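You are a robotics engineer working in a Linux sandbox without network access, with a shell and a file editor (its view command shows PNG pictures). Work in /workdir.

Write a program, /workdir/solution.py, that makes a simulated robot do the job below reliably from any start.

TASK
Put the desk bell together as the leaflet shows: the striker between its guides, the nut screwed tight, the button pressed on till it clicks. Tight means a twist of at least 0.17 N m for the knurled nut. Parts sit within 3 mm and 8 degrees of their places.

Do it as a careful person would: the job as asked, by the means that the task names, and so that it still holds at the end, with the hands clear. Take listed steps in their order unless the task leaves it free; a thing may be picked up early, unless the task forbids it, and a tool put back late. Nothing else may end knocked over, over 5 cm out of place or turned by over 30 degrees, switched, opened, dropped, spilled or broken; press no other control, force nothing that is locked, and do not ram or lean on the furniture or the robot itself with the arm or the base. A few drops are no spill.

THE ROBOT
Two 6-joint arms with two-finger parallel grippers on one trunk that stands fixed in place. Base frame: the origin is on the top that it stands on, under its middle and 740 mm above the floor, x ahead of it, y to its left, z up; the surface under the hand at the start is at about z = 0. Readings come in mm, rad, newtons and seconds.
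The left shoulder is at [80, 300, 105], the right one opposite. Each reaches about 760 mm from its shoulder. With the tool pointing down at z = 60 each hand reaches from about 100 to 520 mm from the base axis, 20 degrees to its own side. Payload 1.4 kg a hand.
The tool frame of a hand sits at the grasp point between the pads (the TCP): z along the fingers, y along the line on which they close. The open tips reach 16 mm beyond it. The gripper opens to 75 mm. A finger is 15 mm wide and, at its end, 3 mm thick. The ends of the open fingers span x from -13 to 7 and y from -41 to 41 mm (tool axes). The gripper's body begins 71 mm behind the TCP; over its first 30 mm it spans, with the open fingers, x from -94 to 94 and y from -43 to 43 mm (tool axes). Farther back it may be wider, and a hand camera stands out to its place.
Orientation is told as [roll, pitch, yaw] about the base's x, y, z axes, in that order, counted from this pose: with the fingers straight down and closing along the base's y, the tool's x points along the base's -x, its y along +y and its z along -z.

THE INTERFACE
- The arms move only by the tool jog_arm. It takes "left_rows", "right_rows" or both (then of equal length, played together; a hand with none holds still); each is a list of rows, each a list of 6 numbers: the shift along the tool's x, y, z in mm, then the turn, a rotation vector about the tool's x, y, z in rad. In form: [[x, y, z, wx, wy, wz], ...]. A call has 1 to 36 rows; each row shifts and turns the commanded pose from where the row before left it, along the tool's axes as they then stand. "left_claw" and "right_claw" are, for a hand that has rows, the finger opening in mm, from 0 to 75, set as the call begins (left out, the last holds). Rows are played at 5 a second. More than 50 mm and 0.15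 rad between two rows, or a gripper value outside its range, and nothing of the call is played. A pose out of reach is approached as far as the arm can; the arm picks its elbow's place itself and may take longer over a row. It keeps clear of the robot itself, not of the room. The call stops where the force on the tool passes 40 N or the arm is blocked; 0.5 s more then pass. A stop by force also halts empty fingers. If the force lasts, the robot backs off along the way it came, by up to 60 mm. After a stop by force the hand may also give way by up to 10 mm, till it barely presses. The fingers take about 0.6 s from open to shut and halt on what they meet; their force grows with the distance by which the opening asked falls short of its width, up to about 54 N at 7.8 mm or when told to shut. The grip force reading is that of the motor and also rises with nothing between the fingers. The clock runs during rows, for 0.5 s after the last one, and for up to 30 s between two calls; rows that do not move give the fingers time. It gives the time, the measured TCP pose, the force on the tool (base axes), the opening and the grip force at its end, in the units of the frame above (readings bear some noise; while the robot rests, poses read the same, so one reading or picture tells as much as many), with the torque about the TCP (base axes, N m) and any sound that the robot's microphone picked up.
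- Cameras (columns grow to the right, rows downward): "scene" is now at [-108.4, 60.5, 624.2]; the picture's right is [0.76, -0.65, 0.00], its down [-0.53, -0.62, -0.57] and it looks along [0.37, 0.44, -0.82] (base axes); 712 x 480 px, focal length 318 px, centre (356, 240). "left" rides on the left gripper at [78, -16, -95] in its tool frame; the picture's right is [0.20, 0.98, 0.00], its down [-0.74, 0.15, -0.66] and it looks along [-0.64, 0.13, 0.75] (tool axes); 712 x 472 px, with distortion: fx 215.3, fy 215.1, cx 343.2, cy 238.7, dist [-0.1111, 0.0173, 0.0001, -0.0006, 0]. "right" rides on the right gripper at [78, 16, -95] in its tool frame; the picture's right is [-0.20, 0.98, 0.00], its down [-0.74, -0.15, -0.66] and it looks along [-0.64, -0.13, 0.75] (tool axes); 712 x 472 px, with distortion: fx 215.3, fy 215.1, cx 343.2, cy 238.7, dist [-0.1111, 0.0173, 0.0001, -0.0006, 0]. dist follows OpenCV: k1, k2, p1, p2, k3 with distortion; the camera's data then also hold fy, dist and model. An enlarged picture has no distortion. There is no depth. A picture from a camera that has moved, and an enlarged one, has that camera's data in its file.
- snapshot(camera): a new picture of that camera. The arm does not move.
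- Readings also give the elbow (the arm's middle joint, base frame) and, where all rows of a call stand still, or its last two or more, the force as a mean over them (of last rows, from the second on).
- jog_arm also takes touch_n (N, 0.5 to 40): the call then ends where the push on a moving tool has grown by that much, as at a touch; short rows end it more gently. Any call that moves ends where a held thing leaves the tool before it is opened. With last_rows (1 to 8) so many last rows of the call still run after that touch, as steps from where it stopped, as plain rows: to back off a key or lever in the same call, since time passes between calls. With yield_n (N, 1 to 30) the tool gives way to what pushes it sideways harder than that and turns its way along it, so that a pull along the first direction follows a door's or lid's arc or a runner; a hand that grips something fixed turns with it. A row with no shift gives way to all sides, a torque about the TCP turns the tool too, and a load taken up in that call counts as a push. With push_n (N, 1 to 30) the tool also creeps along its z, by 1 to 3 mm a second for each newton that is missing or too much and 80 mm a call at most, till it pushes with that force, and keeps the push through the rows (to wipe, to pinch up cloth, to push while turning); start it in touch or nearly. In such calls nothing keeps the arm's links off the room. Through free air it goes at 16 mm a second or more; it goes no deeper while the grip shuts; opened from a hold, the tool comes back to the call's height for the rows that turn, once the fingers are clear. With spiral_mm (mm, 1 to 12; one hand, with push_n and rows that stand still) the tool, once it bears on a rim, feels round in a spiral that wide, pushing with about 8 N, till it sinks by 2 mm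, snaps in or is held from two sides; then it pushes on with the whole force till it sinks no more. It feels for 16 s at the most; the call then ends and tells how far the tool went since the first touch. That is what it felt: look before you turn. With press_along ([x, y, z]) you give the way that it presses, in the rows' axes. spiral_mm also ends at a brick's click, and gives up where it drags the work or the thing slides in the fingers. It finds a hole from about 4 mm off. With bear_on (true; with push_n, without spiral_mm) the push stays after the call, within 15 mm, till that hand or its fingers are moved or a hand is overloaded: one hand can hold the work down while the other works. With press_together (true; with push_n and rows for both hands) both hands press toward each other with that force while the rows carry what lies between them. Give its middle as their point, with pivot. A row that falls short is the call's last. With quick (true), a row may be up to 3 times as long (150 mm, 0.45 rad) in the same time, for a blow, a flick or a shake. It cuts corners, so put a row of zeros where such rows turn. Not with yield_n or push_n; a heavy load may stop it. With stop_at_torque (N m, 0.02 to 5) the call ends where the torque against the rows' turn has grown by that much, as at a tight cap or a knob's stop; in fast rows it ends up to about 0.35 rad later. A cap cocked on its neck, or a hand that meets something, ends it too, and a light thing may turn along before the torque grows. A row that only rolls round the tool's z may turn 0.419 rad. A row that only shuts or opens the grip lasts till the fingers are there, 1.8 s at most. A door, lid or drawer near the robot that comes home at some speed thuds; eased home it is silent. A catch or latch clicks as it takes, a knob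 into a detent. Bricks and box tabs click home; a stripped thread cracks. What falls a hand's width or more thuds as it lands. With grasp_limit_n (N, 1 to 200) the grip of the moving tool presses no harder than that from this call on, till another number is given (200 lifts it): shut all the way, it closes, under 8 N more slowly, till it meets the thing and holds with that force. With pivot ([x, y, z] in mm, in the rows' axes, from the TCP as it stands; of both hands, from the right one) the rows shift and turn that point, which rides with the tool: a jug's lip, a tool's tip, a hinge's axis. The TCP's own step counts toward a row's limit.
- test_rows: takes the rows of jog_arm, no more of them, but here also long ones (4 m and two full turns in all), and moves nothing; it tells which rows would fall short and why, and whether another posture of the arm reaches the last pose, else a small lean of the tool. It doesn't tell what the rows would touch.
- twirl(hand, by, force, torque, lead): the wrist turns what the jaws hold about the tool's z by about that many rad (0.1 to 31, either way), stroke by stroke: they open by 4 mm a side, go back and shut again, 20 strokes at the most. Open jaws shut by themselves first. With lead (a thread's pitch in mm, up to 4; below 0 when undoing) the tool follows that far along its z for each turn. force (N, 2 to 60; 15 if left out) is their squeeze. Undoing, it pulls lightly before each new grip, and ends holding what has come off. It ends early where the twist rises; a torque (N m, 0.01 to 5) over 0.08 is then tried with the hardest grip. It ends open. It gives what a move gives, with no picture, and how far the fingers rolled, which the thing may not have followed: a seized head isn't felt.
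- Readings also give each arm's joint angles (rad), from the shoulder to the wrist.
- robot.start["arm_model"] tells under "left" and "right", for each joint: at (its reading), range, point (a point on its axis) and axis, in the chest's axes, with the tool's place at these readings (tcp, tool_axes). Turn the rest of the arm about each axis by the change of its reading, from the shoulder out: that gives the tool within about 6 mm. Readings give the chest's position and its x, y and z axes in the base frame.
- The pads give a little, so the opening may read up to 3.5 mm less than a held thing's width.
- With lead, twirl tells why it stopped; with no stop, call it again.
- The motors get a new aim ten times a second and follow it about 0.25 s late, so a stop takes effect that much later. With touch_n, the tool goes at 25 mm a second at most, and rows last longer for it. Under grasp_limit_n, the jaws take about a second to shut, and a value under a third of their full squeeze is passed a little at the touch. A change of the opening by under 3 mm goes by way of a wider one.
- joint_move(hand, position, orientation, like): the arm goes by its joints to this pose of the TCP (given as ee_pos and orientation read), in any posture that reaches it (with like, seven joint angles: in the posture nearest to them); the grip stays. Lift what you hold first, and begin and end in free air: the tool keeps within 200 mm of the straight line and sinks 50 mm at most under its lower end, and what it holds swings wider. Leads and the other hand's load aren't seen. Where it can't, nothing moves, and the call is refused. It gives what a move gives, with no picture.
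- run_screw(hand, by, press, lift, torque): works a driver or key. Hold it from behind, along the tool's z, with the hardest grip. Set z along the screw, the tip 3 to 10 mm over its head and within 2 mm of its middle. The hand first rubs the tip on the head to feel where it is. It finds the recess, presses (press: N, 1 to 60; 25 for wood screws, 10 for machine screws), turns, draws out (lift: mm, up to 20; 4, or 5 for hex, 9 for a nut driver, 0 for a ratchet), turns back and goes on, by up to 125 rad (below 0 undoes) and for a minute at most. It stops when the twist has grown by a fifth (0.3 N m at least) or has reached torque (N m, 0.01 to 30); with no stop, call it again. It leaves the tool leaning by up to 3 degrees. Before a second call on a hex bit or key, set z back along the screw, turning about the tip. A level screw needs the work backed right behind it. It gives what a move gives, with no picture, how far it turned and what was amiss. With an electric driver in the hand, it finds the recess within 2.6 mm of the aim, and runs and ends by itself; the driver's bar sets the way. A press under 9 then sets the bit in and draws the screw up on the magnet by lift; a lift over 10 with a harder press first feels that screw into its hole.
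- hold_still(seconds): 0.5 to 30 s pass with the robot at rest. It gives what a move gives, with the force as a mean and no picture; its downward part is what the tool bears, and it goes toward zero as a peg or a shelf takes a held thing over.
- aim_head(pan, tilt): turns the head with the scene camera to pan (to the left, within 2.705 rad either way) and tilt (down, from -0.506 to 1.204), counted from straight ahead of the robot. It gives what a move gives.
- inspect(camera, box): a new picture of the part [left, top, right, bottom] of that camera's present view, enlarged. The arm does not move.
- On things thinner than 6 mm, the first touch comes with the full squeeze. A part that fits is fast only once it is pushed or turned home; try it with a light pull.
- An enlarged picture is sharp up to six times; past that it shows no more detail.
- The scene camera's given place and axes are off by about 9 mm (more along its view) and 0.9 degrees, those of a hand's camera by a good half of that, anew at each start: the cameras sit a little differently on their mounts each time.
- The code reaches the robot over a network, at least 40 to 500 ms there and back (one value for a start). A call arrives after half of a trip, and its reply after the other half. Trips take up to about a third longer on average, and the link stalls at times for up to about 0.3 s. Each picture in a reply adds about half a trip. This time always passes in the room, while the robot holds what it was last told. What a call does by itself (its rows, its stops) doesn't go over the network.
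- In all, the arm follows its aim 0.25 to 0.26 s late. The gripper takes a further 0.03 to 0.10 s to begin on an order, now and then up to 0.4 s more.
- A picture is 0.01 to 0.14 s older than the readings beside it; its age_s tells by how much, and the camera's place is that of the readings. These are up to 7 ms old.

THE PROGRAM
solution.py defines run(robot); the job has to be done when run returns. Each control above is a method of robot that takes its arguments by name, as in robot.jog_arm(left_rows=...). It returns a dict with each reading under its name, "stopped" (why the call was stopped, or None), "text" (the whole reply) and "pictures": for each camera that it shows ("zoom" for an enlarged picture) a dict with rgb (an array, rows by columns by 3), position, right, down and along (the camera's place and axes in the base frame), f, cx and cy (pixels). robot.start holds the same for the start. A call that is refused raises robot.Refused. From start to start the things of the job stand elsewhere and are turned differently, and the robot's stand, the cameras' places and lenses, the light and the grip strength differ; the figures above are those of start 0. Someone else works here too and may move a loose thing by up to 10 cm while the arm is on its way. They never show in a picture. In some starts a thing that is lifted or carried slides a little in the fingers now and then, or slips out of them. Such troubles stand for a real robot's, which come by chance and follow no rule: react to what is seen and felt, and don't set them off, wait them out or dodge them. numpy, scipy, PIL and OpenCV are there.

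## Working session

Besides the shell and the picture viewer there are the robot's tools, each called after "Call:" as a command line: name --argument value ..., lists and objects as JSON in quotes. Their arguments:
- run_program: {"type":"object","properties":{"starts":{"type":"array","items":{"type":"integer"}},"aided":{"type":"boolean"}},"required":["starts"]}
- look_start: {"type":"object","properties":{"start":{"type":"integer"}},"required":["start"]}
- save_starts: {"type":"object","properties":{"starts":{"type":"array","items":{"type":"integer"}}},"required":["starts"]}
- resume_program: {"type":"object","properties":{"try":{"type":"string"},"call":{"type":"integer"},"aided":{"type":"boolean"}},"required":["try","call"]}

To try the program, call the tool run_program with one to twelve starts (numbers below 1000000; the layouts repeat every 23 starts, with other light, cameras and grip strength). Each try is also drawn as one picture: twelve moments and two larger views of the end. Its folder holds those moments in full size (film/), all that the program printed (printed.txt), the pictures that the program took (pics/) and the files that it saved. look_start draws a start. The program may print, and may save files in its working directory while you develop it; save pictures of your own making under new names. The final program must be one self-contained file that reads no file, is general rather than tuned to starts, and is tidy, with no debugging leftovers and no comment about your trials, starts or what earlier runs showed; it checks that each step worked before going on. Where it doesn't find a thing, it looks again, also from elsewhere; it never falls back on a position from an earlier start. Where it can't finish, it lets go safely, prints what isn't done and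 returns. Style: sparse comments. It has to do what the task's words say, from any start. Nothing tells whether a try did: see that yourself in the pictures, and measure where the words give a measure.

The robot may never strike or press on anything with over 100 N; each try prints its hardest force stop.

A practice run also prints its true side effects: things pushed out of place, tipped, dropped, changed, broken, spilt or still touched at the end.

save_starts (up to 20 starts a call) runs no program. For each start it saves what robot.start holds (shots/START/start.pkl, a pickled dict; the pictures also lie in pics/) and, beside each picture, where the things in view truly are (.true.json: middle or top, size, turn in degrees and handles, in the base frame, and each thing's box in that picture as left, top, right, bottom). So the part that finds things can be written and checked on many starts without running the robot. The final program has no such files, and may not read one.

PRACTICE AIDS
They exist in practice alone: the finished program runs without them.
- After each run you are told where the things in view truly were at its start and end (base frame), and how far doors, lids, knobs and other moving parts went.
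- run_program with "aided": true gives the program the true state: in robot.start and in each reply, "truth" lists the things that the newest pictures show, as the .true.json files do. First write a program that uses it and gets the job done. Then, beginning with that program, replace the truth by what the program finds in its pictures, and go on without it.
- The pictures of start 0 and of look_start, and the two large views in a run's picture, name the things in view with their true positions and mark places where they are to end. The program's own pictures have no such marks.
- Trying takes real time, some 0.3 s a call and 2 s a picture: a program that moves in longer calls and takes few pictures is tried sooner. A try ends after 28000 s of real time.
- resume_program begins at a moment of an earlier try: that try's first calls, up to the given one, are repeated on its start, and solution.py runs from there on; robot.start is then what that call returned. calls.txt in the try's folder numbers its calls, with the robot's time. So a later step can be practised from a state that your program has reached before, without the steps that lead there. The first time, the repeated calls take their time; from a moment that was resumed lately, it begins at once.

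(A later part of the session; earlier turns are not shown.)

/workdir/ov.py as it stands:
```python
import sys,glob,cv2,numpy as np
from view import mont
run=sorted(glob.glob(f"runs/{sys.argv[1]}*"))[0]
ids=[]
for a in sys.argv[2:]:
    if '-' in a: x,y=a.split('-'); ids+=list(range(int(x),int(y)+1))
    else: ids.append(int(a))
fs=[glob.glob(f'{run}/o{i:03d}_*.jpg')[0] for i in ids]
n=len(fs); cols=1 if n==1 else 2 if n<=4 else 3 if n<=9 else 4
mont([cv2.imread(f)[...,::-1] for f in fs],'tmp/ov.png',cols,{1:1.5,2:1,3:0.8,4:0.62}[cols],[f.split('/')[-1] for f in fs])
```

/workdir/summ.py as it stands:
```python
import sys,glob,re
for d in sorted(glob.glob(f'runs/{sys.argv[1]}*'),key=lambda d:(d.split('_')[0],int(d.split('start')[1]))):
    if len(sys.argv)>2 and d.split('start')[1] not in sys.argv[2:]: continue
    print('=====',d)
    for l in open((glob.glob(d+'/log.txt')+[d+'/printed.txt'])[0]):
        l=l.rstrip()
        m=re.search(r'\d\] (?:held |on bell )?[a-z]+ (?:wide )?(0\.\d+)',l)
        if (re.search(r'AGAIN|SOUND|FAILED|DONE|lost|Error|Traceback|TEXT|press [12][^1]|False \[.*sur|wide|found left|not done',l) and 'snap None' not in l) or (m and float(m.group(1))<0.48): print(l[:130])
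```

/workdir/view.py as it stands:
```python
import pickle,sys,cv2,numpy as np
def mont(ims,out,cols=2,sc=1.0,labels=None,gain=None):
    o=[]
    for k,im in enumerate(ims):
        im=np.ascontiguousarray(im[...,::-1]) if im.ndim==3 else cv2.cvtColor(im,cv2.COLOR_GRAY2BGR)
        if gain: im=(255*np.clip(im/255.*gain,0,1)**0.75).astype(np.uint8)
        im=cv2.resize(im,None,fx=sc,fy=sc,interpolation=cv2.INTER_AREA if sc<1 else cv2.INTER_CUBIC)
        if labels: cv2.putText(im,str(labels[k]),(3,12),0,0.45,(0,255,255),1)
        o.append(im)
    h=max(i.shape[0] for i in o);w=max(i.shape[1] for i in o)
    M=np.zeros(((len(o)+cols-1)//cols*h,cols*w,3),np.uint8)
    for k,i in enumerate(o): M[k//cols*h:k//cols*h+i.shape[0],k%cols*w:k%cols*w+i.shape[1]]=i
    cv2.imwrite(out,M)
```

Call:
run_program --starts '[468,462,472,473,474,475,476,477,478,479,480,481]'

```text
start 468: the program ran to its end; ended at 727 s after 536 calls; force stops 0; side effects: none; picture: runs/074_start468/film.png
truly, at the start (base frame, mm): bell foot middle [221.0, 127.0, 28.0], turned 98.0 degrees; bell striker middle [299.0, 369.0, 8.0], turned 177.0 degrees; bell spacer middle [363.0, 449.0, 11.0], turned -25.0 degrees; fibre washer middle [310.0, 279.0, 16.0], turned -153.0 degrees; bell gong middle [148.0, 241.0, 14.0], turned 55.0 degrees; bell plunger middle [398.0, 325.0, 36.0], turned -153.0 degrees; knurled nut middle [115.0, 70.0, 5.0], turned 23.0 degrees; bell button middle [-8.0, 249.0, 6.0], turned -35.0 degrees; bell parts board middle [354.0, 302.0, 13.0], turned -153.0 degrees; bell leaflet middle [357.0, -45.0, 133.0], turned -147.0 degrees
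truly, at the end (base frame, mm): bell foot middle [222.0, 127.0, 28.0], turned 95.0 degrees; bell striker middle [221.0, 135.0, 20.0], turned 93.0 degrees; bell spacer middle [222.0, 128.0, 28.0], turned 174.0 degrees; fibre washer middle [222.0, 127.0, 41.0], turned 54.0 degrees; bell gong middle [222.0, 128.0, 31.0], turned 90.0 degrees; bell plunger middle [222.0, 127.0, 48.0], turned -124.0 degrees; knurled nut middle [222.0, 127.0, 50.0], turned -56.0 degrees; bell button middle [222.0, 126.0, 75.0], turned -146.0 degrees; bell leaflet middle [357.0, -45.0, 133.0], turned -147.0 degrees; bell parts board middle [354.0, 302.0, 13.0], turned -152.0 degrees
DONE

start 462: the program ran to its end; ended at 977 s after 676 calls; force stops 0; side effects: none; picture: runs/074_start462/film.png
truly, at the start (base frame, mm): bell foot middle [413.0, 333.0, 28.0], turned 160.0 degrees; bell striker middle [418.0, 502.0, 8.0], turned -34.0 degrees; bell spacer middle [273.0, 352.0, 11.0], turned 157.0 degrees; bell gong middle [307.0, 270.0, 14.0], turned -77.0 degrees; bell plunger middle [581.0, 480.0, 36.0], turned -155.0 degrees; knurled nut middle [230.0, 397.0, 5.0], turned -108.0 degrees; bell button middle [128.0, 243.0, 6.0], turned -107.0 degrees; bell parts board middle [536.0, 460.0, 13.0], turned -155.0 degrees
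truly, at the end (base frame, mm): bell foot middle [411.0, 333.0, 28.0], turned 157.0 degrees; bell striker middle [405.0, 336.0, 20.0], turned 152.0 degrees; bell spacer middle [411.0, 333.0, 28.0], turned -130.0 degrees; bell gong middle [412.0, 333.0, 31.0], turned -106.0 degrees; bell plunger middle [411.0, 333.0, 48.0], turned -95.0 degrees; knurled nut middle [411.0, 333.0, 50.0], turned -68.0 degrees; bell button middle [412.0, 333.0, 75.0], turned 166.0 degrees; bell leaflet middle [563.0, 134.0, 133.0], turned -130.0 degrees; bell parts board middle [536.0, 460.0, 13.0], turned -155.0 degrees
DONE

start 472: the program ran to its end; ended at 686 s after 498 calls; force stops 0; side effects: none; picture: runs/074_start472/film.png
truly, at the start (base frame, mm): bell foot middle [285.0, 145.0, 28.0], turned 62.0 degrees; bell striker middle [249.0, 495.0, 8.0], turned 167.0 degrees; bell spacer middle [583.0, 450.0, 11.0], turned 129.0 degrees; fibre washer middle [384.0, 399.0, 16.0], turned -129.0 degrees; bell gong middle [259.0, 322.0, 14.0], turned 5.0 degrees; bell plunger middle [447.0, 476.0, 36.0], turned -129.0 degrees; knurled nut middle [151.0, 196.0, 5.0], turned -159.0 degrees; bell button middle [101.0, 123.0, 6.0], turned 105.0 degrees; bell parts board middle [416.0, 438.0, 13.0], turned -129.0 degrees; bell leaflet middle [485.0, 40.0, 133.0], turned -139.0 degrees
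truly, at the end (base frame, mm): bell foot middle [285.0, 145.0, 28.0], turned 61.0 degrees; bell striker middle [289.0, 152.0, 20.0], turned 58.0 degrees; bell spacer middle [285.0, 145.0, 28.0], turned -6.0 degrees; bell gong middle [286.0, 145.0, 31.0], turned -147.0 degrees; bell plunger middle [286.0, 145.0, 48.0], turned 90.0 degrees; knurled nut middle [285.0, 145.0, 50.0], turned 72.0 degrees; bell button middle [286.0, 145.0, 75.0], turned 43.0 degrees; bell leaflet middle [485.0, 40.0, 133.0], turned -139.0 degrees; bell parts board middle [416.0, 437.0, 13.0], turned -129.0 degrees
DONE

start 473: the program ran to its end; ended at 705 s after 547 calls; force stops 0; side effects: none; picture: runs/074_start473/film.png
truly, at the start (base frame, mm): bell foot middle [229.0, 451.0, 28.0], turned 60.0 degrees; bell striker middle [348.0, 485.0, 8.0], turned -7.0 degrees; bell spacer middle [418.0, 269.0, 11.0], turned -23.0 degrees; fibre washer middle [445.0, 533.0, 16.0], turned -103.0 degrees; bell gong middle [372.0, 354.0, 14.0], turned -14.0 degrees; bell plunger middle [468.0, 630.0, 36.0], turned -103.0 degrees; knurled nut middle [229.0, 332.0, 5.0], turned 110.0 degrees; bell button middle [190.0, 258.0, 6.0], turned 109.0 degrees; bell parts board middle [456.0, 582.0, 13.0], turned -103.0 degrees
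truly, at the end (base frame, mm): bell foot middle [140.0, 401.0, 28.0], turned 56.0 degrees; bell striker middle [144.0, 407.0, 20.0], turned 52.0 degrees; bell spacer middle [140.0, 401.0, 28.0], turned -72.0 degrees; bell gong middle [140.0, 402.0, 31.0], turned -171.0 degrees; bell plunger middle [140.0, 401.0, 48.0], turned -33.0 degrees; knurled nut middle [140.0, 401.0, 50.0], turned 8.0 degrees; bell button middle [140.0, 401.0, 75.0], turned 50.0 degrees; bell parts board middle [457.0, 583.0, 13.0], turned -103.0 degrees
DONE

start 474: the program ran to its end; ended at 898 s after 655 calls; force stops 0; side effects: none; picture: runs/074_start474/film.png
truly, at the start (base frame, mm): bell foot middle [112.0, 118.0, 28.0], turned -159.0 degrees; bell striker middle [1.0, 240.0, 8.0], turned 149.0 degrees; bell spacer middle [103.0, 468.0, 11.0], turned 17.0 degrees; fibre washer middle [244.0, 266.0, 16.0], turned -74.0 degrees; bell gong middle [224.0, 23.0, 14.0], turned 39.0 degrees; bell plunger middle [217.0, 362.0, 36.0], turned -74.0 degrees; knurled nut middle [143.0, 23.0, 5.0], turned 119.0 degrees; bell button middle [101.0, -37.0, 6.0], turned 113.0 degrees; bell leaflet middle [436.0, 237.0, 133.0], turned -101.0 degrees; bell parts board middle [230.0, 315.0, 13.0], turned -74.0 degrees; printer hood middle [215.0, -550.0, 40.0], turned -90.0 degrees
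truly, at the end (base frame, mm): bell foot middle [112.0, 118.0, 28.0], turned -162.0 degrees; fibre washer middle [112.0, 118.0, 41.0], turned -79.0 degrees; bell gong middle [112.0, 118.0, 31.0], turned 88.0 degrees; bell plunger middle [112.0, 118.0, 48.0], turned 87.0 degrees; knurled nut middle [112.0, 118.0, 50.0], turned -162.0 degrees; bell button middle [112.0, 118.0, 75.0], turned 133.0 degrees; printer hood middle [215.0, -550.0, 40.0], turned -90.0 degrees; bell parts board middle [232.0, 314.0, 13.0], turned -75.0 degrees; bell leaflet middle [436.0, 237.0, 133.0], turned -101.0 degrees
DONE

start 475: the program ran to its end; ended at 642 s after 484 calls; force stops 0; side effects: none; picture: runs/074_start475/film.png
truly, at the start (base frame, mm): bell foot middle [343.0, 260.0, 28.0], turned -42.0 degrees; bell striker middle [214.0, 327.0, 8.0], turned -77.0 degrees; bell spacer middle [321.0, 358.0, 11.0], turned 49.0 degrees; fibre washer middle [444.0, 340.0, 16.0], turned -118.0 degrees; bell gong middle [170.0, 142.0, 14.0], turned 120.0 degrees; bell plunger middle [492.0, 428.0, 36.0], turned -118.0 degrees; knurled nut middle [226.0, 255.0, 5.0], turned -114.0 degrees; bell button middle [70.0, 99.0, 6.0], turned 84.0 degrees; bell parts board middle [468.0, 384.0, 13.0], turned -118.0 degrees; bell leaflet middle [547.0, 172.0, 133.0], turned -131.0 degrees
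truly, at the end (base frame, mm): bell foot middle [341.0, 259.0, 28.0], turned -45.0 degrees; bell spacer middle [341.0, 259.0, 28.0], turned 114.0 degrees; fibre washer middle [341.0, 259.0, 41.0], turned -57.0 degrees; bell gong middle [341.0, 259.0, 31.0], turned 68.0 degrees; bell plunger middle [341.0, 259.0, 48.0], turned -59.0 degrees; knurled nut middle [341.0, 259.0, 50.0], turned -54.0 degrees; bell button middle [342.0, 259.0, 75.0], turned -173.0 degrees; bell leaflet middle [547.0, 172.0, 133.0], turned -131.0 degrees; bell parts board middle [470.0, 385.0, 13.0], turned -119.0 degrees
DONE

start 476: the program ran to its end; ended at 901 s after 586 calls; force stops 0; side effects: none; picture: runs/074_start476/film.png
truly, at the start (base frame, mm): bell foot middle [423.0, 288.0, 28.0], turned 134.0 degrees; bell striker middle [326.0, 339.0, 8.0], turned -80.0 degrees; bell spacer middle [410.0, 406.0, 11.0], turned 54.0 degrees; fibre washer middle [523.0, 378.0, 16.0], turned -121.0 degrees; bell gong middle [281.0, 100.0, 14.0], turned -28.0 degrees; knurled nut middle [258.0, 337.0, 5.0], turned 150.0 degrees; bell button middle [120.0, 234.0, 6.0], turned 64.0 degrees; bell parts board middle [548.0, 420.0, 13.0], turned -121.0 degrees; bell leaflet middle [524.0, 91.0, 133.0], turned -127.0 degrees
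truly, at the end (base frame, mm): bell foot middle [422.0, 288.0, 28.0], turned 131.0 degrees; bell striker middle [417.0, 294.0, 20.0], turned 126.0 degrees; bell spacer middle [422.0, 288.0, 28.0], turned -96.0 degrees; fibre washer middle [422.0, 288.0, 41.0], turned -134.0 degrees; bell gong middle [422.0, 288.0, 31.0], turned -167.0 degrees; knurled nut middle [422.0, 288.0, 50.0], turned 26.0 degrees; bell button middle [421.0, 288.0, 75.0], turned -30.0 degrees; bell leaflet middle [524.0, 91.0, 133.0], turned -127.0 degrees; bell parts board middle [548.0, 420.0, 13.0], turned -121.0 degrees
DONE

start 477: the program ran to its end; ended at 790 s after 570 calls; force stops 0; side effects: none; picture: runs/074_start477/film.png
truly, at the start (base frame, mm): bell foot middle [363.0, 373.0, 28.0], turned 7.0 degrees; bell striker middle [251.0, 495.0, 8.0], turned -136.0 degrees; bell spacer middle [320.0, 581.0, 11.0], turned 171.0 degrees; fibre washer middle [456.0, 446.0, 16.0], turned -152.0 degrees; bell gong middle [298.0, 224.0, 14.0], turned 15.0 degrees; bell plunger middle [544.0, 493.0, 36.0], turned -152.0 degrees; knurled nut middle [257.0, 400.0, 5.0], turned -118.0 degrees; bell button middle [278.0, 316.0, 6.0], turned -167.0 degrees; bell parts board middle [500.0, 470.0, 13.0], turned -152.0 degrees
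truly, at the end (base frame, mm): bell foot middle [363.0, 275.0, 28.0], turned 3.0 degrees; bell striker middle [371.0, 275.0, 20.0], turned 1.0 degrees; bell spacer middle [364.0, 275.0, 28.0], turned -156.0 degrees; fibre washer middle [363.0, 275.0, 41.0], turned -107.0 degrees; bell gong middle [363.0, 275.0, 31.0], turned 50.0 degrees; bell plunger middle [363.0, 275.0, 48.0], turned -97.0 degrees; knurled nut middle [363.0, 275.0, 50.0], turned -86.0 degrees; bell button middle [363.0, 275.0, 75.0], turned -116.0 degrees; bell leaflet middle [577.0, 122.0, 133.0], turned -137.0 degrees; bell parts board middle [500.0, 470.0, 13.0], turned -152.0 degrees
DONE

start 478: the program ran to its end; ended at 683 s after 491 calls; force stops 0; side effects: none; picture: runs/074_start478/film.png
truly, at the start (base frame, mm): bell foot middle [284.0, 239.0, 28.0], turned -50.0 degrees; bell striker middle [174.0, 290.0, 8.0], turned -14.0 degrees; bell spacer middle [333.0, 399.0, 11.0], turned -106.0 degrees; fibre washer middle [376.0, 315.0, 16.0], turned -140.0 degrees; bell gong middle [187.0, 137.0, 14.0], turned 99.0 degrees; bell plunger middle [453.0, 379.0, 36.0], turned -140.0 degrees; knurled nut middle [120.0, 212.0, 5.0], turned 175.0 degrees; bell button middle [104.0, 120.0, 6.0], turned 22.0 degrees; bell parts board middle [415.0, 347.0, 13.0], turned -140.0 degrees; bell leaflet middle [504.0, 59.0, 133.0], turned -130.0 degrees
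truly, at the end (base frame, mm): bell foot middle [284.0, 240.0, 28.0], turned -52.0 degrees; bell spacer middle [284.0, 239.0, 28.0], turned 115.0 degrees; fibre washer middle [284.0, 240.0, 41.0], turned 110.0 degrees; bell gong middle [284.0, 240.0, 31.0], turned 44.0 degrees; bell plunger middle [284.0, 240.0, 48.0], turned -79.0 degrees; knurled nut middle [284.0, 240.0, 50.0], turned 59.0 degrees; bell button middle [284.0, 240.0, 75.0], turned -28.0 degrees; bell parts board middle [416.0, 348.0, 13.0], turned -140.0 degrees; bell leaflet middle [504.0, 59.0, 133.0], turned -130.0 degrees
DONE

start 479: the program ran to its end; ended at 1156 s after 768 calls; force stops 0; side effects: none; picture: runs/074_start479/film.png
truly, at the start (base frame, mm): bell foot middle [388.0, 360.0, 28.0], turned 60.0 degrees; bell striker middle [292.0, 490.0, 8.0], turned -35.0 degrees; bell spacer middle [202.0, 369.0, 11.0], turned 25.0 degrees; fibre washer middle [551.0, 398.0, 16.0], turned -137.0 degrees; bell gong middle [342.0, 260.0, 14.0], turned -44.0 degrees; bell plunger middle [625.0, 465.0, 36.0], turned -137.0 degrees; knurled nut middle [279.0, 387.0, 5.0], turned 124.0 degrees; bell button middle [123.0, 390.0, 6.0], turned -112.0 degrees
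truly, at the end (base frame, mm): bell foot middle [388.0, 360.0, 28.0], turned 58.0 degrees; bell striker middle [392.0, 366.0, 20.0], turned 54.0 degrees; bell spacer middle [388.0, 360.0, 28.0], turned -158.0 degrees; bell gong middle [388.0, 360.0, 31.0], turned 52.0 degrees; bell plunger middle [388.0, 359.0, 48.0], turned 148.0 degrees; knurled nut middle [388.0, 360.0, 50.0], turned 175.0 degrees; bell button middle [388.0, 359.0, 75.0], turned 174.0 degrees; bell parts board middle [588.0, 432.0, 13.0], turned -138.0 degrees; bell leaflet middle [618.0, 180.0, 133.0], turned -131.0 degrees
DONE

start 480: the program ran to its end; ended at 849 s after 526 calls; force stops 0; side effects: none; picture: runs/074_start480/film.png
truly, at the start (base frame, mm): bell foot middle [273.0, 225.0, 28.0], turned -17.0 degrees; fibre washer middle [398.0, 291.0, 16.0], turned -135.0 degrees; bell gong middle [250.0, 92.0, 14.0], turned -46.0 degrees; bell plunger middle [468.0, 361.0, 36.0], turned -135.0 degrees; knurled nut middle [116.0, 151.0, 5.0], turned -142.0 degrees; bell button middle [201.0, 153.0, 6.0], turned -126.0 degrees; bell parts board middle [433.0, 327.0, 13.0], turned -135.0 degrees; bell leaflet middle [520.0, 99.0, 133.0], turned -135.0 degrees
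truly, at the end (base frame, mm): bell foot middle [275.0, 223.0, 28.0], turned -23.0 degrees; fibre washer middle [274.0, 223.0, 41.0], turned 148.0 degrees; bell gong middle [274.0, 223.0, 31.0], turned -81.0 degrees; bell plunger middle [275.0, 223.0, 48.0], turned 114.0 degrees; knurled nut middle [275.0, 223.0, 50.0], turned 163.0 degrees; bell button middle [275.0, 223.0, 75.0], turned -7.0 degrees; bell parts board middle [435.0, 326.0, 13.0], turned -136.0 degrees; bell leaflet middle [520.0, 99.0, 133.0], turned -135.0 degrees
DONE

start 481: the program ran to its end; ended at 772 s after 529 calls; force stops 0; side effects: none; picture: runs/074_start481/film.png
truly, at the start (base frame, mm): bell foot middle [311.0, 268.0, 28.0], turned 136.0 degrees; bell striker middle [356.0, 585.0, 8.0], turned -26.0 degrees; bell spacer middle [264.0, 363.0, 11.0], turned -169.0 degrees; fibre washer middle [471.0, 441.0, 16.0], turned -143.0 degrees; bell gong middle [330.0, 452.0, 14.0], turned 163.0 degrees; bell plunger middle [551.0, 501.0, 36.0], turned -143.0 degrees; knurled nut middle [355.0, 347.0, 5.0], turned 81.0 degrees; bell button middle [195.0, 292.0, 6.0], turned -112.0 degrees; bell parts board middle [511.0, 471.0, 13.0], turned -143.0 degrees
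truly, at the end (base frame, mm): bell foot middle [230.0, 242.0, 28.0], turned 132.0 degrees; bell striker middle [226.0, 247.0, 20.0], turned 130.0 degrees; bell spacer middle [229.0, 242.0, 28.0], turned 56.0 degrees; fibre washer middle [230.0, 241.0, 41.0], turned 70.0 degrees; bell gong middle [230.0, 242.0, 31.0], turned -167.0 degrees; bell plunger middle [229.0, 242.0, 48.0], turned 116.0 degrees; knurled nut middle [230.0, 242.0, 50.0], turned -63.0 degrees; bell button middle [230.0, 242.0, 75.0], turned -134.0 degrees; bell leaflet middle [488.0, 156.0, 133.0], turned -128.0 degrees; bell parts board middle [511.0, 471.0, 13.0], turned -143.0 degrees
DONE
```

```bash
cd /workdir && python summ.py 074 | cut -c1-200; for d in runs/074_start*; do echo $d $(grep twists $d/log.txt | tail -1 | cut -c1-200); done
```

```text
===== runs/074_start462
 154.9 SOUND/STOP jog_arm None stopped in row 9 (left hand): the held thing left the tool; the commanded pose is now the measured 
 154.9 TEXT jog_arm ['stopped in row 9 (left hand): the held thing left the tool; the commanded pose is now the measured one']
 155.8 AGAIN the arm was stopped on its way
 157.1 lost spacer 0.000 [295.99 344.09  85.1 ]
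 177.4 found left spacer0 0.625 [ 53.06 333.25   0.  ] -99.822
 177.4 AGAIN the spacer is not to be made out
 203.5 found left spacer0 0.606 [ 53.34 332.99  -0.  ] -99.673
 203.5 AGAIN the spacer is not to be made out
 257.8 found left spacer0 0.715 [276.69 458.45  -0.  ] 142.551
 321.8 AGAIN the spacer had to be stood up
 331.0 found left spacer 0.770 [319.62 414.7    0.  ] 0.001
DONE
===== runs/074_start468
 604.0 [136] held plunger 0.367 d [ 0.39 -0.84 -2.96] [ 0.28  0.06 -0.  ] y 0.838 scale 0.985
 606.1 [137] held plunger wide 0.648 d [-0.66 -0.04 -5.54] [-1.05 -6.63 -0.07] y 0.043 scale 0.968
DONE
===== runs/074_start472
 173.3 [41] held spacer 0.323 d [-1.96 -0.05 -3.83] [ 0.88 -0.02 -0.  ] y -0.054 scale 0.971
 174.8 [42] held spacer 0.173 d [-0.01  0.01  0.12] [ 1.01  0.   -0.  ] y -0.168 scale 1.000
 176.3 [43] held spacer wide 0.803 d [-0.42  0.1  -5.68] [0.75 0.32 0.  ] y -0.188 scale 0.972
 597.4 [133] plunger 0.461 True [456.81 480.46   7.95] -157.491 moved [ 0.3  -0.49 -0.01] sur 16.480 scale 0.998
 614.0 [136] held plunger 0.458 d [-1.82 -0.13 -1.84] [ 0.39 -0.43  0.  ] y -0.013 scale 0.980
DONE
===== runs/074_start473
  49.1 [5] foot 0.137 False [217.18 451.65  -0.01] 57.887 moved [0. 0. 0.] sur 2.251 scale 0.986
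  49.1 [6] foot 0.194 False [217.18 451.65  -0.01] 57.887 moved [0. 0. 0.] sur 2.251 scale 1.007
  49.1 AGAIN the foot is not where it was
  61.6 found left foot 0.754 [128.92 408.27   0.  ] 0.000
 693.1 press 16 [1.0, 0.9, 13.7] [ 0.6   0.95 69.25] False
 694.0 press 20 [-1.0, 1.7, 16.8] [-0.    1.03 68.68] False
DONE
===== runs/074_start474
  73.5 AGAIN the hand can not get over the foot
  87.5 found left spacer 0.660 [ 92.13 473.79  -0.  ] -0.000
 182.6 [18] held striker 0.390 d [ 1.79  2.75 -0.36] [-7.91  7.25 12.23] y 0.131 scale 0.999
 184.3 [19] held striker wide 0.686 d [1.21 3.49 2.51] [-2.86 11.27 10.17] y -0.137 scale 1.021
 208.4 AGAIN the striker has to be gripped anew
 792.7 [174] plunger 0.391 False [206.91 365.95   7.89] -157.501 moved [0. 0. 0.] sur 0.829 scale 0.985
 792.7 [175] plunger 0.458 True [206.76 366.08   7.89] -157.501 moved [-0.15  0.14  0.01] sur 0.020 scale 1.001
DONE
===== runs/074_start475
DONE
===== runs/074_start476
 310.6 SOUND/STOP jog_arm None stopped in row 4 (left hand): the held thing left the tool; the commanded pose is now the measured 
 310.6 TEXT jog_arm ['stopped in row 4 (left hand): the held thing left the tool; the commanded pose is now the measured one']
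 311.6 AGAIN the gong is not held as it was
 312.9 lost gong 0.000 [262.36  97.47  46.35]
 324.8 found left gong 0.571 [267.23  95.38  -0.  ] -0.000
DONE
===== runs/074_start477
  49.9 [5] foot 0.081 False [360.25 376.31  -0.  ] 9.932 moved [0. 0. 0.] sur 1.326 scale 0.965
  49.9 [6] foot 0.178 False [360.25 376.31  -0.  ] 9.932 moved [0. 0. 0.] sur 1.326 scale 0.937
  49.9 AGAIN the foot is not where it was
  57.2 found left foot 0.770 [366.19 276.91   0.  ] 0.000
 130.6 AGAIN the striker has to be gripped anew
DONE
===== runs/074_start478
DONE
===== runs/074_start479
  93.4 found left button 0.866 [139.65 385.41  -0.  ] 0.000
 273.0 [48] spacer 0.078 False [219.25 368.43   0.02] -135.002 moved [0. 0. 0.] sur 0.545 scale 1.010
 273.0 [49] spacer 0.067 False [219.25 368.43   0.02] -135.002 moved [0. 0. 0.] sur 0.545 scale 0.919
 273.0 AGAIN the spacer is not where it was
 284.6 found left spacer 0.789 [135.65 344.96   0.  ] 0.000
 317.0 [52] spacer 0.137 False [134.88 345.45   0.05] -120.000 moved [0. 0. 0.] sur 3.365 scale 0.980
 317.0 [53] spacer 0.148 False [134.88 345.45   0.05] -120.000 moved [0. 0. 0.] sur 3.365 scale 1.064
 317.0 AGAIN the spacer is not where it was
 321.3 TEXT jog_arm ["left hand out of reach, approached as far as the arm can: row 3 (row 3: the arm would meet the robot's body;
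 330.6 found left spacer 0.671 [135.29 344.42  -0.  ] 0.000
DONE
===== runs/074_start480
 293.7 [72] gong 0.443 True [249.97  90.31  -0.09] -0.000 moved [ 8.51  0.48 -0.09] sur 12.228 scale 0.973
 547.0 [119] foot 0.420 True [275.39 223.06  -0.25] -17.111 moved [ 1.16 -1.33 -0.02] sur 20.045 scale 0.996
 743.7 [138] held plunger 0.472 d [-1.97 -0.34 -2.25] [ 0.21 -0.7  -0.  ] y 0.386 scale 0.977
 747.4 [140] held plunger 0.458 d [-0.59 -0.23 -0.79] [ 0.35 -0.57 -0.  ] y 0.386 scale 0.992
 759.9 [142] held plunger 0.453 d [-0.85 -0.13 -0.96] [ 0.08 -0.41  0.  ] y 0.436 scale 0.990
DONE
===== runs/074_start481
  57.4 [5] foot 0.083 False [314.79 273.63  -0.  ] 140.245 moved [0. 0. 0.] sur 2.808 scale 1.020
  57.4 [6] foot 0.105 False [314.79 273.63  -0.  ] 140.245 moved [0. 0. 0.] sur 2.808 scale 0.892
  57.4 AGAIN the foot is not where it was
  71.8 found left foot 0.771 [240.61 243.94   0.  ] -0.001
 127.9 SOUND/STOP jog_arm None stopped in row 4 (left hand): the held thing left the tool; the commanded pose is now the measured 
 127.9 TEXT jog_arm ['stopped in row 4 (left hand): the held thing left the tool; the commanded pose is now the measured one']
 128.7 AGAIN the striker is not held as it was
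 129.9 lost striker 0.000 [353.32 599.56  43.76]
 141.4 found left striker2 0.656 [350.78 602.13   0.  ] -92.400
 759.8 press 16 [0.2, -0.4, 15.0] [ 0.12 -1.21 68.01] True
DONE
runs/074_start462 819.3 twists [0, 0.06, 0.09, 0.06, 0.09, 0.1, 0.06, 0.06, 0.11, 0.18, 0.14, 0.19, 0.26, 0.26, 0.37, 0.45] [-2.9, 0.4, 20.8] 23.400
runs/074_start468 580.0 twists [0, 0.0, 0.09, 0.1, 0.09, 0.09, 0.08, 0.07, 0.1, 0.1, 0.11, 0.16, 0.15, 0.2, 0.26, 0.35, 0.42, 0.52] [-1.1, 2.7, 18.8] 22.800
runs/074_start472 580.7 twists [0, 0.05, 0.11, 0.11, 0.1, 0.11, 0.05, 0.08, 0.11, 0.11, 0.13, 0.15, 0.2, 0.21, 0.26, 0.31, 0.45] [-0.3, 1.6, 17.6] 23.000
runs/074_start473 577.1 twists [0, 0.03, 0.42, 0.46] [-2.5, -3.4, 14.7] 23.600
runs/074_start474 773.8 twists [0, -0.02, 0.25, 0.31, 0.39, 0.49] [-3.5, 1.0, 15.5] 23.400
runs/074_start475 533.0 twists [0, -0.02, 0.05, 0.08, 0.08, 0.08, 0.06, 0.06, 0.09, 0.06, 0.16, 0.19, 0.27, 0.32, 0.38, 0.51] [-3.7, 0.1, 18.1] 23.000
runs/074_start476 743.7 twists [0, -0.04, 0.03, 0.09, 0.06, 0.15, 0.34, 0.35, 0.51] [-3.6, 1.3, 17.7] 23.500
runs/074_start477 628.1 twists [0, -0.04, 0.1, 0.08, 0.1, 0.23, 0.23, 0.32, 0.34, 0.44] [-1.4, 0.3, 18.1] 22.900
runs/074_start478 577.0 twists [0, 0.04, 0.08, 0.09, 0.08, 0.09, 0.11, 0.14, 0.1, 0.22, 0.24, 0.26, 0.41, 0.53] [-3.6, 1.2, 17.3] 23.400
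runs/074_start479 995.0 twists [0, 0.05, 0.1, 0.07, 0.1, 0.05, 0.08, 0.11, 0.09, 0.16, 0.09, 0.17, 0.2, 0.25, 0.34, 0.41, 0.51] [-2.0, 0.5, 18.9] 22.800
runs/074_start480 705.2 twists [0, -0.01, 0.44] [-4.2, -0.5, 17.8] 23.000
runs/074_start481 670.8 twists [0, 0.08, 0.04, 0.04, 0.08, 0.1, 0.22, 0.3, 0.39, 0.49] [-2.2, 2.7, 18.3] 22.900
```

```bash
cd /workdir && tail -22 runs/074_start473/log.txt | cut -c1-180; grep -n -A32 "284.6 found" runs/074_start479/log.txt | grep -v match | cut -c1-200; ./py ov.py 074_start479 50 51 52 53
```

```text
 663.2 [163] held button 0.739 d [-0.27 -0.4  -0.47] [ 0.14 -0.54 -0.  ] y 0.129 scale 0.996
 665.8 [164] held button 0.752 d [-0.37 -0.09 -0.54] [ 0.13 -0.21 -0.  ] y 0.180 scale 0.996
 671.2 [165] held button 0.814 d [-0.23 -0.01 -0.12] [ 0.11 -0.22 -0.  ] y 0.127 scale 0.998
 671.2 [166] foot 0.739 True [127.8  402.38  -0.03] 60.570 moved [ 0.19  1.66 -0.03] sur 1.535 scale 0.999
 674.2 [167] held button 0.782 d [-0.06 -0.04 -0.09] [ 0.16 -0.12 -0.  ] y 0.139 scale 0.999
 674.2 [168] foot 0.752 True [127.95 402.38  -0.04] 60.570 moved [ 0.15  0.   -0.01] sur 0.787 scale 1.000
 674.2 aside [0.83 1.14] gap 5.440 lean [0.25 0.02]
 687.3 centred [-0.14 -0.18]
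 687.3 [169] held button 0.810 d [-0.08  0.   -0.14] [-0.41 -0.13  0.  ] y 0.127 scale 0.999
 687.3 [170] foot 0.752 True [127.93 402.37  -0.06] 60.570 moved [-0.02 -0.02 -0.02] sur 1.862 scale 0.999
 687.3 aside [-0.39 -0.19] gap 5.553 lean [-0.1  -0.73]
 689.3 [171] held button 0.838 d [-0.32 -0.13 -0.5 ] [-0.01 -0.13  0.  ] y 0.242 scale 0.996
 689.3 [172] foot 0.730 True [127.75 402.01  -0.07] 60.570 moved [-0.18 -0.36 -0.01] sur 1.889 scale 1.000
 689.3 entered [-0.97  0.56 -7.59] [-0.4, -1.4, 2.8]
 691.1 press 6 [0.2, 0.8, 4.4] [-0.    1.37 69.96] False
 692.1 press 11 [-0.3, 1.4, 8.1] [ 0.27  1.12 69.75] False
 693.1 press 16 [1.0, 0.9, 13.7] [ 0.6   0.95 69.25] False
 694.0 press 20 [-1.0, 1.7, 16.8] [-0.    1.03 68.68] False
 695.2 SOUND/STOP jog_arm snap None
 699.1 [173] foot 0.732 True [127.47 402.29  -0.09] 60.570 moved [-0.29  0.28 -0.02] sur 1.848 scale 0.999
 699.1 [174] on bell button 0.809 [-0.23  0.03 68.38] [-0.33 -0.63 67.31] [0.32 0.08 0.  ]
DONE
87: 284.6 found left spacer 0.789 [135.65 344.96   0.  ] 0.000
88- 295.3 [50] spacer 0.831 True [135.38 345.19   0.02] 0.000 moved [-0.27  0.23  0.02] sur 1.042 scale 1.007
89- 295.3 grip spacer -0.300 16.880 False [-0.8  -0.17  2.47  1.13  1.5   0.23]
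90- 313.7 [51] spacer 0.490 True [134.88 345.45   0.05] -120.000 moved [-0.5   0.25  0.02] sur 3.365 scale 1.008
91- 317.0 [52] spacer 0.137 False [134.88 345.45   0.05] -120.000 moved [0. 0. 0.] sur 3.365 scale 0.980
92- 317.0 [53] spacer 0.148 False [134.88 345.45   0.05] -120.000 moved [0. 0. 0.] sur 3.365 scale 1.064
93- 317.0 AGAIN the spacer is not where it was
94- 321.3 TEXT jog_arm ["left hand out of reach, approached as far as the arm can: row 3 (row 3: the arm would meet the robot's body; short by 6.0 mm and 0.0 rad)"]
95- 330.6 found left spacer 0.671 [135.29 344.42  -0.  ] 0.000
96- 339.9 [54] spacer 0.830 True [135.5  345.15   0.01] 0.000 moved [0.21 0.73 0.01] sur 0.117 scale 1.002
97- 339.9 grip spacer -0.550 16.880 False [-1.04  0.06  2.42  1.19  1.4   0.29]
98- 361.9 [55] spacer 0.751 True [134.69 345.64   0.03] -101.250 moved [-0.81  0.5   0.02] sur 4.259 scale 1.008
99- 365.1 [56] spacer 0.804 True [134.67 345.78   0.05] -101.250 moved [-0.02  0.13  0.02] sur 1.734 scale 1.006
100- 368.2 [57] spacer 0.831 True [134.8  345.73   0.07] -101.250 moved [ 0.12 -0.05  0.02] sur 1.728 scale 1.006
101- 368.2 miss [-7.91 -1.12 -1.22] 7.630
102- 386.6 [58] spacer 0.810 True [135.03 345.81   0.08] -101.250 moved [0.24 0.08 0.01] sur 11.364 scale 1.006
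103- 386.6 miss [-6.76 -1.84 -1.32] 6.372
104- 404.9 [59] spacer 0.835 True [135.07 345.8    0.09] -101.250 moved [ 0.04 -0.01  0.01] sur 0.625 scale 1.005
105- 404.9 miss [-5.82 -1.76 -1.34] 5.430
106- 423.5 [60] spacer 0.829 True [135.05 345.77   0.09] -101.250 moved [-0.02 -0.03  0.01] sur 1.673 scale 1.003
107- 423.5 miss [-5.13 -1.84 -1.78] 4.720
108- 442.1 [61] spacer 0.794 True [135.1  345.83   0.1 ] -101.250 moved [0.05 0.06 0.  ] sur 3.171 scale 1.004
109- 442.1 before [ 2.98 -3.93 -2.85]
110- 446.0 shut 16.000 16.800
111- 446.0 [62] held spacer 0.823 d [-0.14  4.12  0.57] [-0.75  0.62 -0.01] y -0.115 scale 1.009
112- 449.5 [63] held spacer 0.768 d [0.06 0.08 0.61] [-0.05  0.02 -0.  ] y -0.130 scale 1.005
113- 463.2 [64] held spacer 0.810 d [0.05 0.09 0.67] [ 0.15 -0.    0.  ] y -0.170 scale 1.005
114- 463.2 [65] foot 0.938 True [401.79 363.3   -0.06] 60.961 moved [-3.31  2.93 -0.02] sur 1.942 scale 0.998
115- 466.9 [66] held spacer 0.795 d [0.06 0.07 0.59] [-0.01  0.01 -0.  ] y -0.184 scale 1.005
116- 466.9 [67] foot 0.819 True [401.58 363.4   -0.09] 60.961 moved [-0.21  0.11 -0.02] sur 1.709 scale 0.998
117- 466.9 aside [ 0.3  -0.74] gap 3.463 lean [ 0.39 -0.09]
118- 483.2 centred [-0.18 -0.08]
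119- 483.2 [68] held spacer 0.797 d [0.06 0.05 0.42] [-0.06  0.   -0.  ] y -0.178 scale 1.003
```

View /workdir/tmp/ov.png

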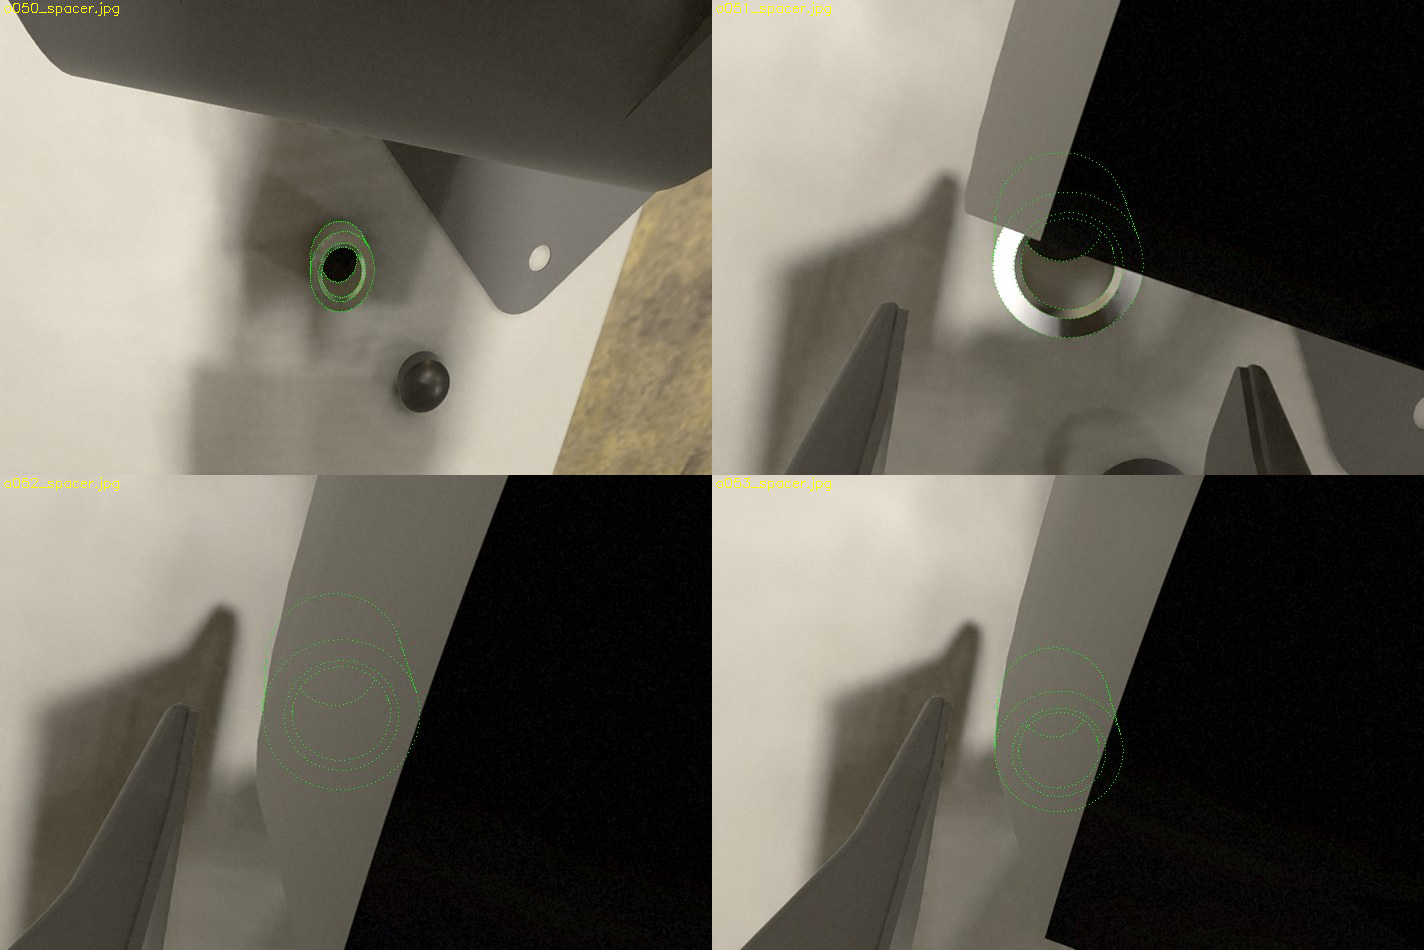

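```bash
cd /workdir && ls && cat mkfinal.py && wc -l src/*.py && grep -n "self.press(\|def press_home\|def press(" src/h_job.py
```

```text
an1.py
an2.py
an3.py
arm0.py
cal0.py
cal1.py
dev.py
exp.py
geo.py
geo2.py
geo3.py
geo4.py
kin.py
lg.py
lib.py
mk.sh
mkd.sh
mkfinal.py
mont.py
ov.py
pics
py
runs
shots
solution.py
src
start0
summ.py
tab.py
tmp
view.py
vis.py
import ast, glob, re, sys
src = ''.join(open(f).read() for f in sorted(glob.glob('/workdir/src/[a-h]_*.py')) + ['/workdir/src/y_run.py'])
lines, drop = src.split('\n'), set()
def is_note(n):
    return isinstance(n, ast.Expr) and isinstance(n.value, ast.Call) and isinstance(n.value.func, ast.Attribute) and n.value.func.attr in ('note', 'mark')
for n in ast.walk(ast.parse(src)):
    if is_note(n):
        drop |= set(range(n.lineno - 1, n.end_lineno))
out = '\n'.join(l for i, l in enumerate(lines) if i not in drop and not l.endswith('#dev'))
ast.parse(out)
assert not re.search(r'NAME\[|\.note\(|\.mark\(|#dev', out)
open(sys.argv[1] if len(sys.argv) > 1 else '/workdir/solution.py', 'w').write(out)
print(len(out.split('\n')), 'lines; longest', max(map(len, out.split('\n'))))
   161 src/a_kin.py
   239 src/b_vis.py
   110 src/c_parts.py
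   287 src/d_body.py
   187 src/e_plan.py
   223 src/f_eye.py
   205 src/g_scout.py
   545 src/h_job.py
     7 src/t1.py
    16 src/t10.py
    19 src/t11.py
    24 src/t12.py
    14 src/t13.py
    68 src/t14.py
    15 src/t15.py
    19 src/t16.py
    48 src/t2.py
    53 src/t3.py
    24 src/t4.py
    23 src/t5.py
    46 src/t6.py
    26 src/t7.py
    31 src/t8.py
    10 src/t9.py
    11 src/y_run.py
    78 src/z_dev.py
  2489 total
334:            self.press((6, 11, 16, 20))
380:    def press(self, forces):
390:    def press_home(self):
406:        self.press((6, 11, 16, 20, 24))
```

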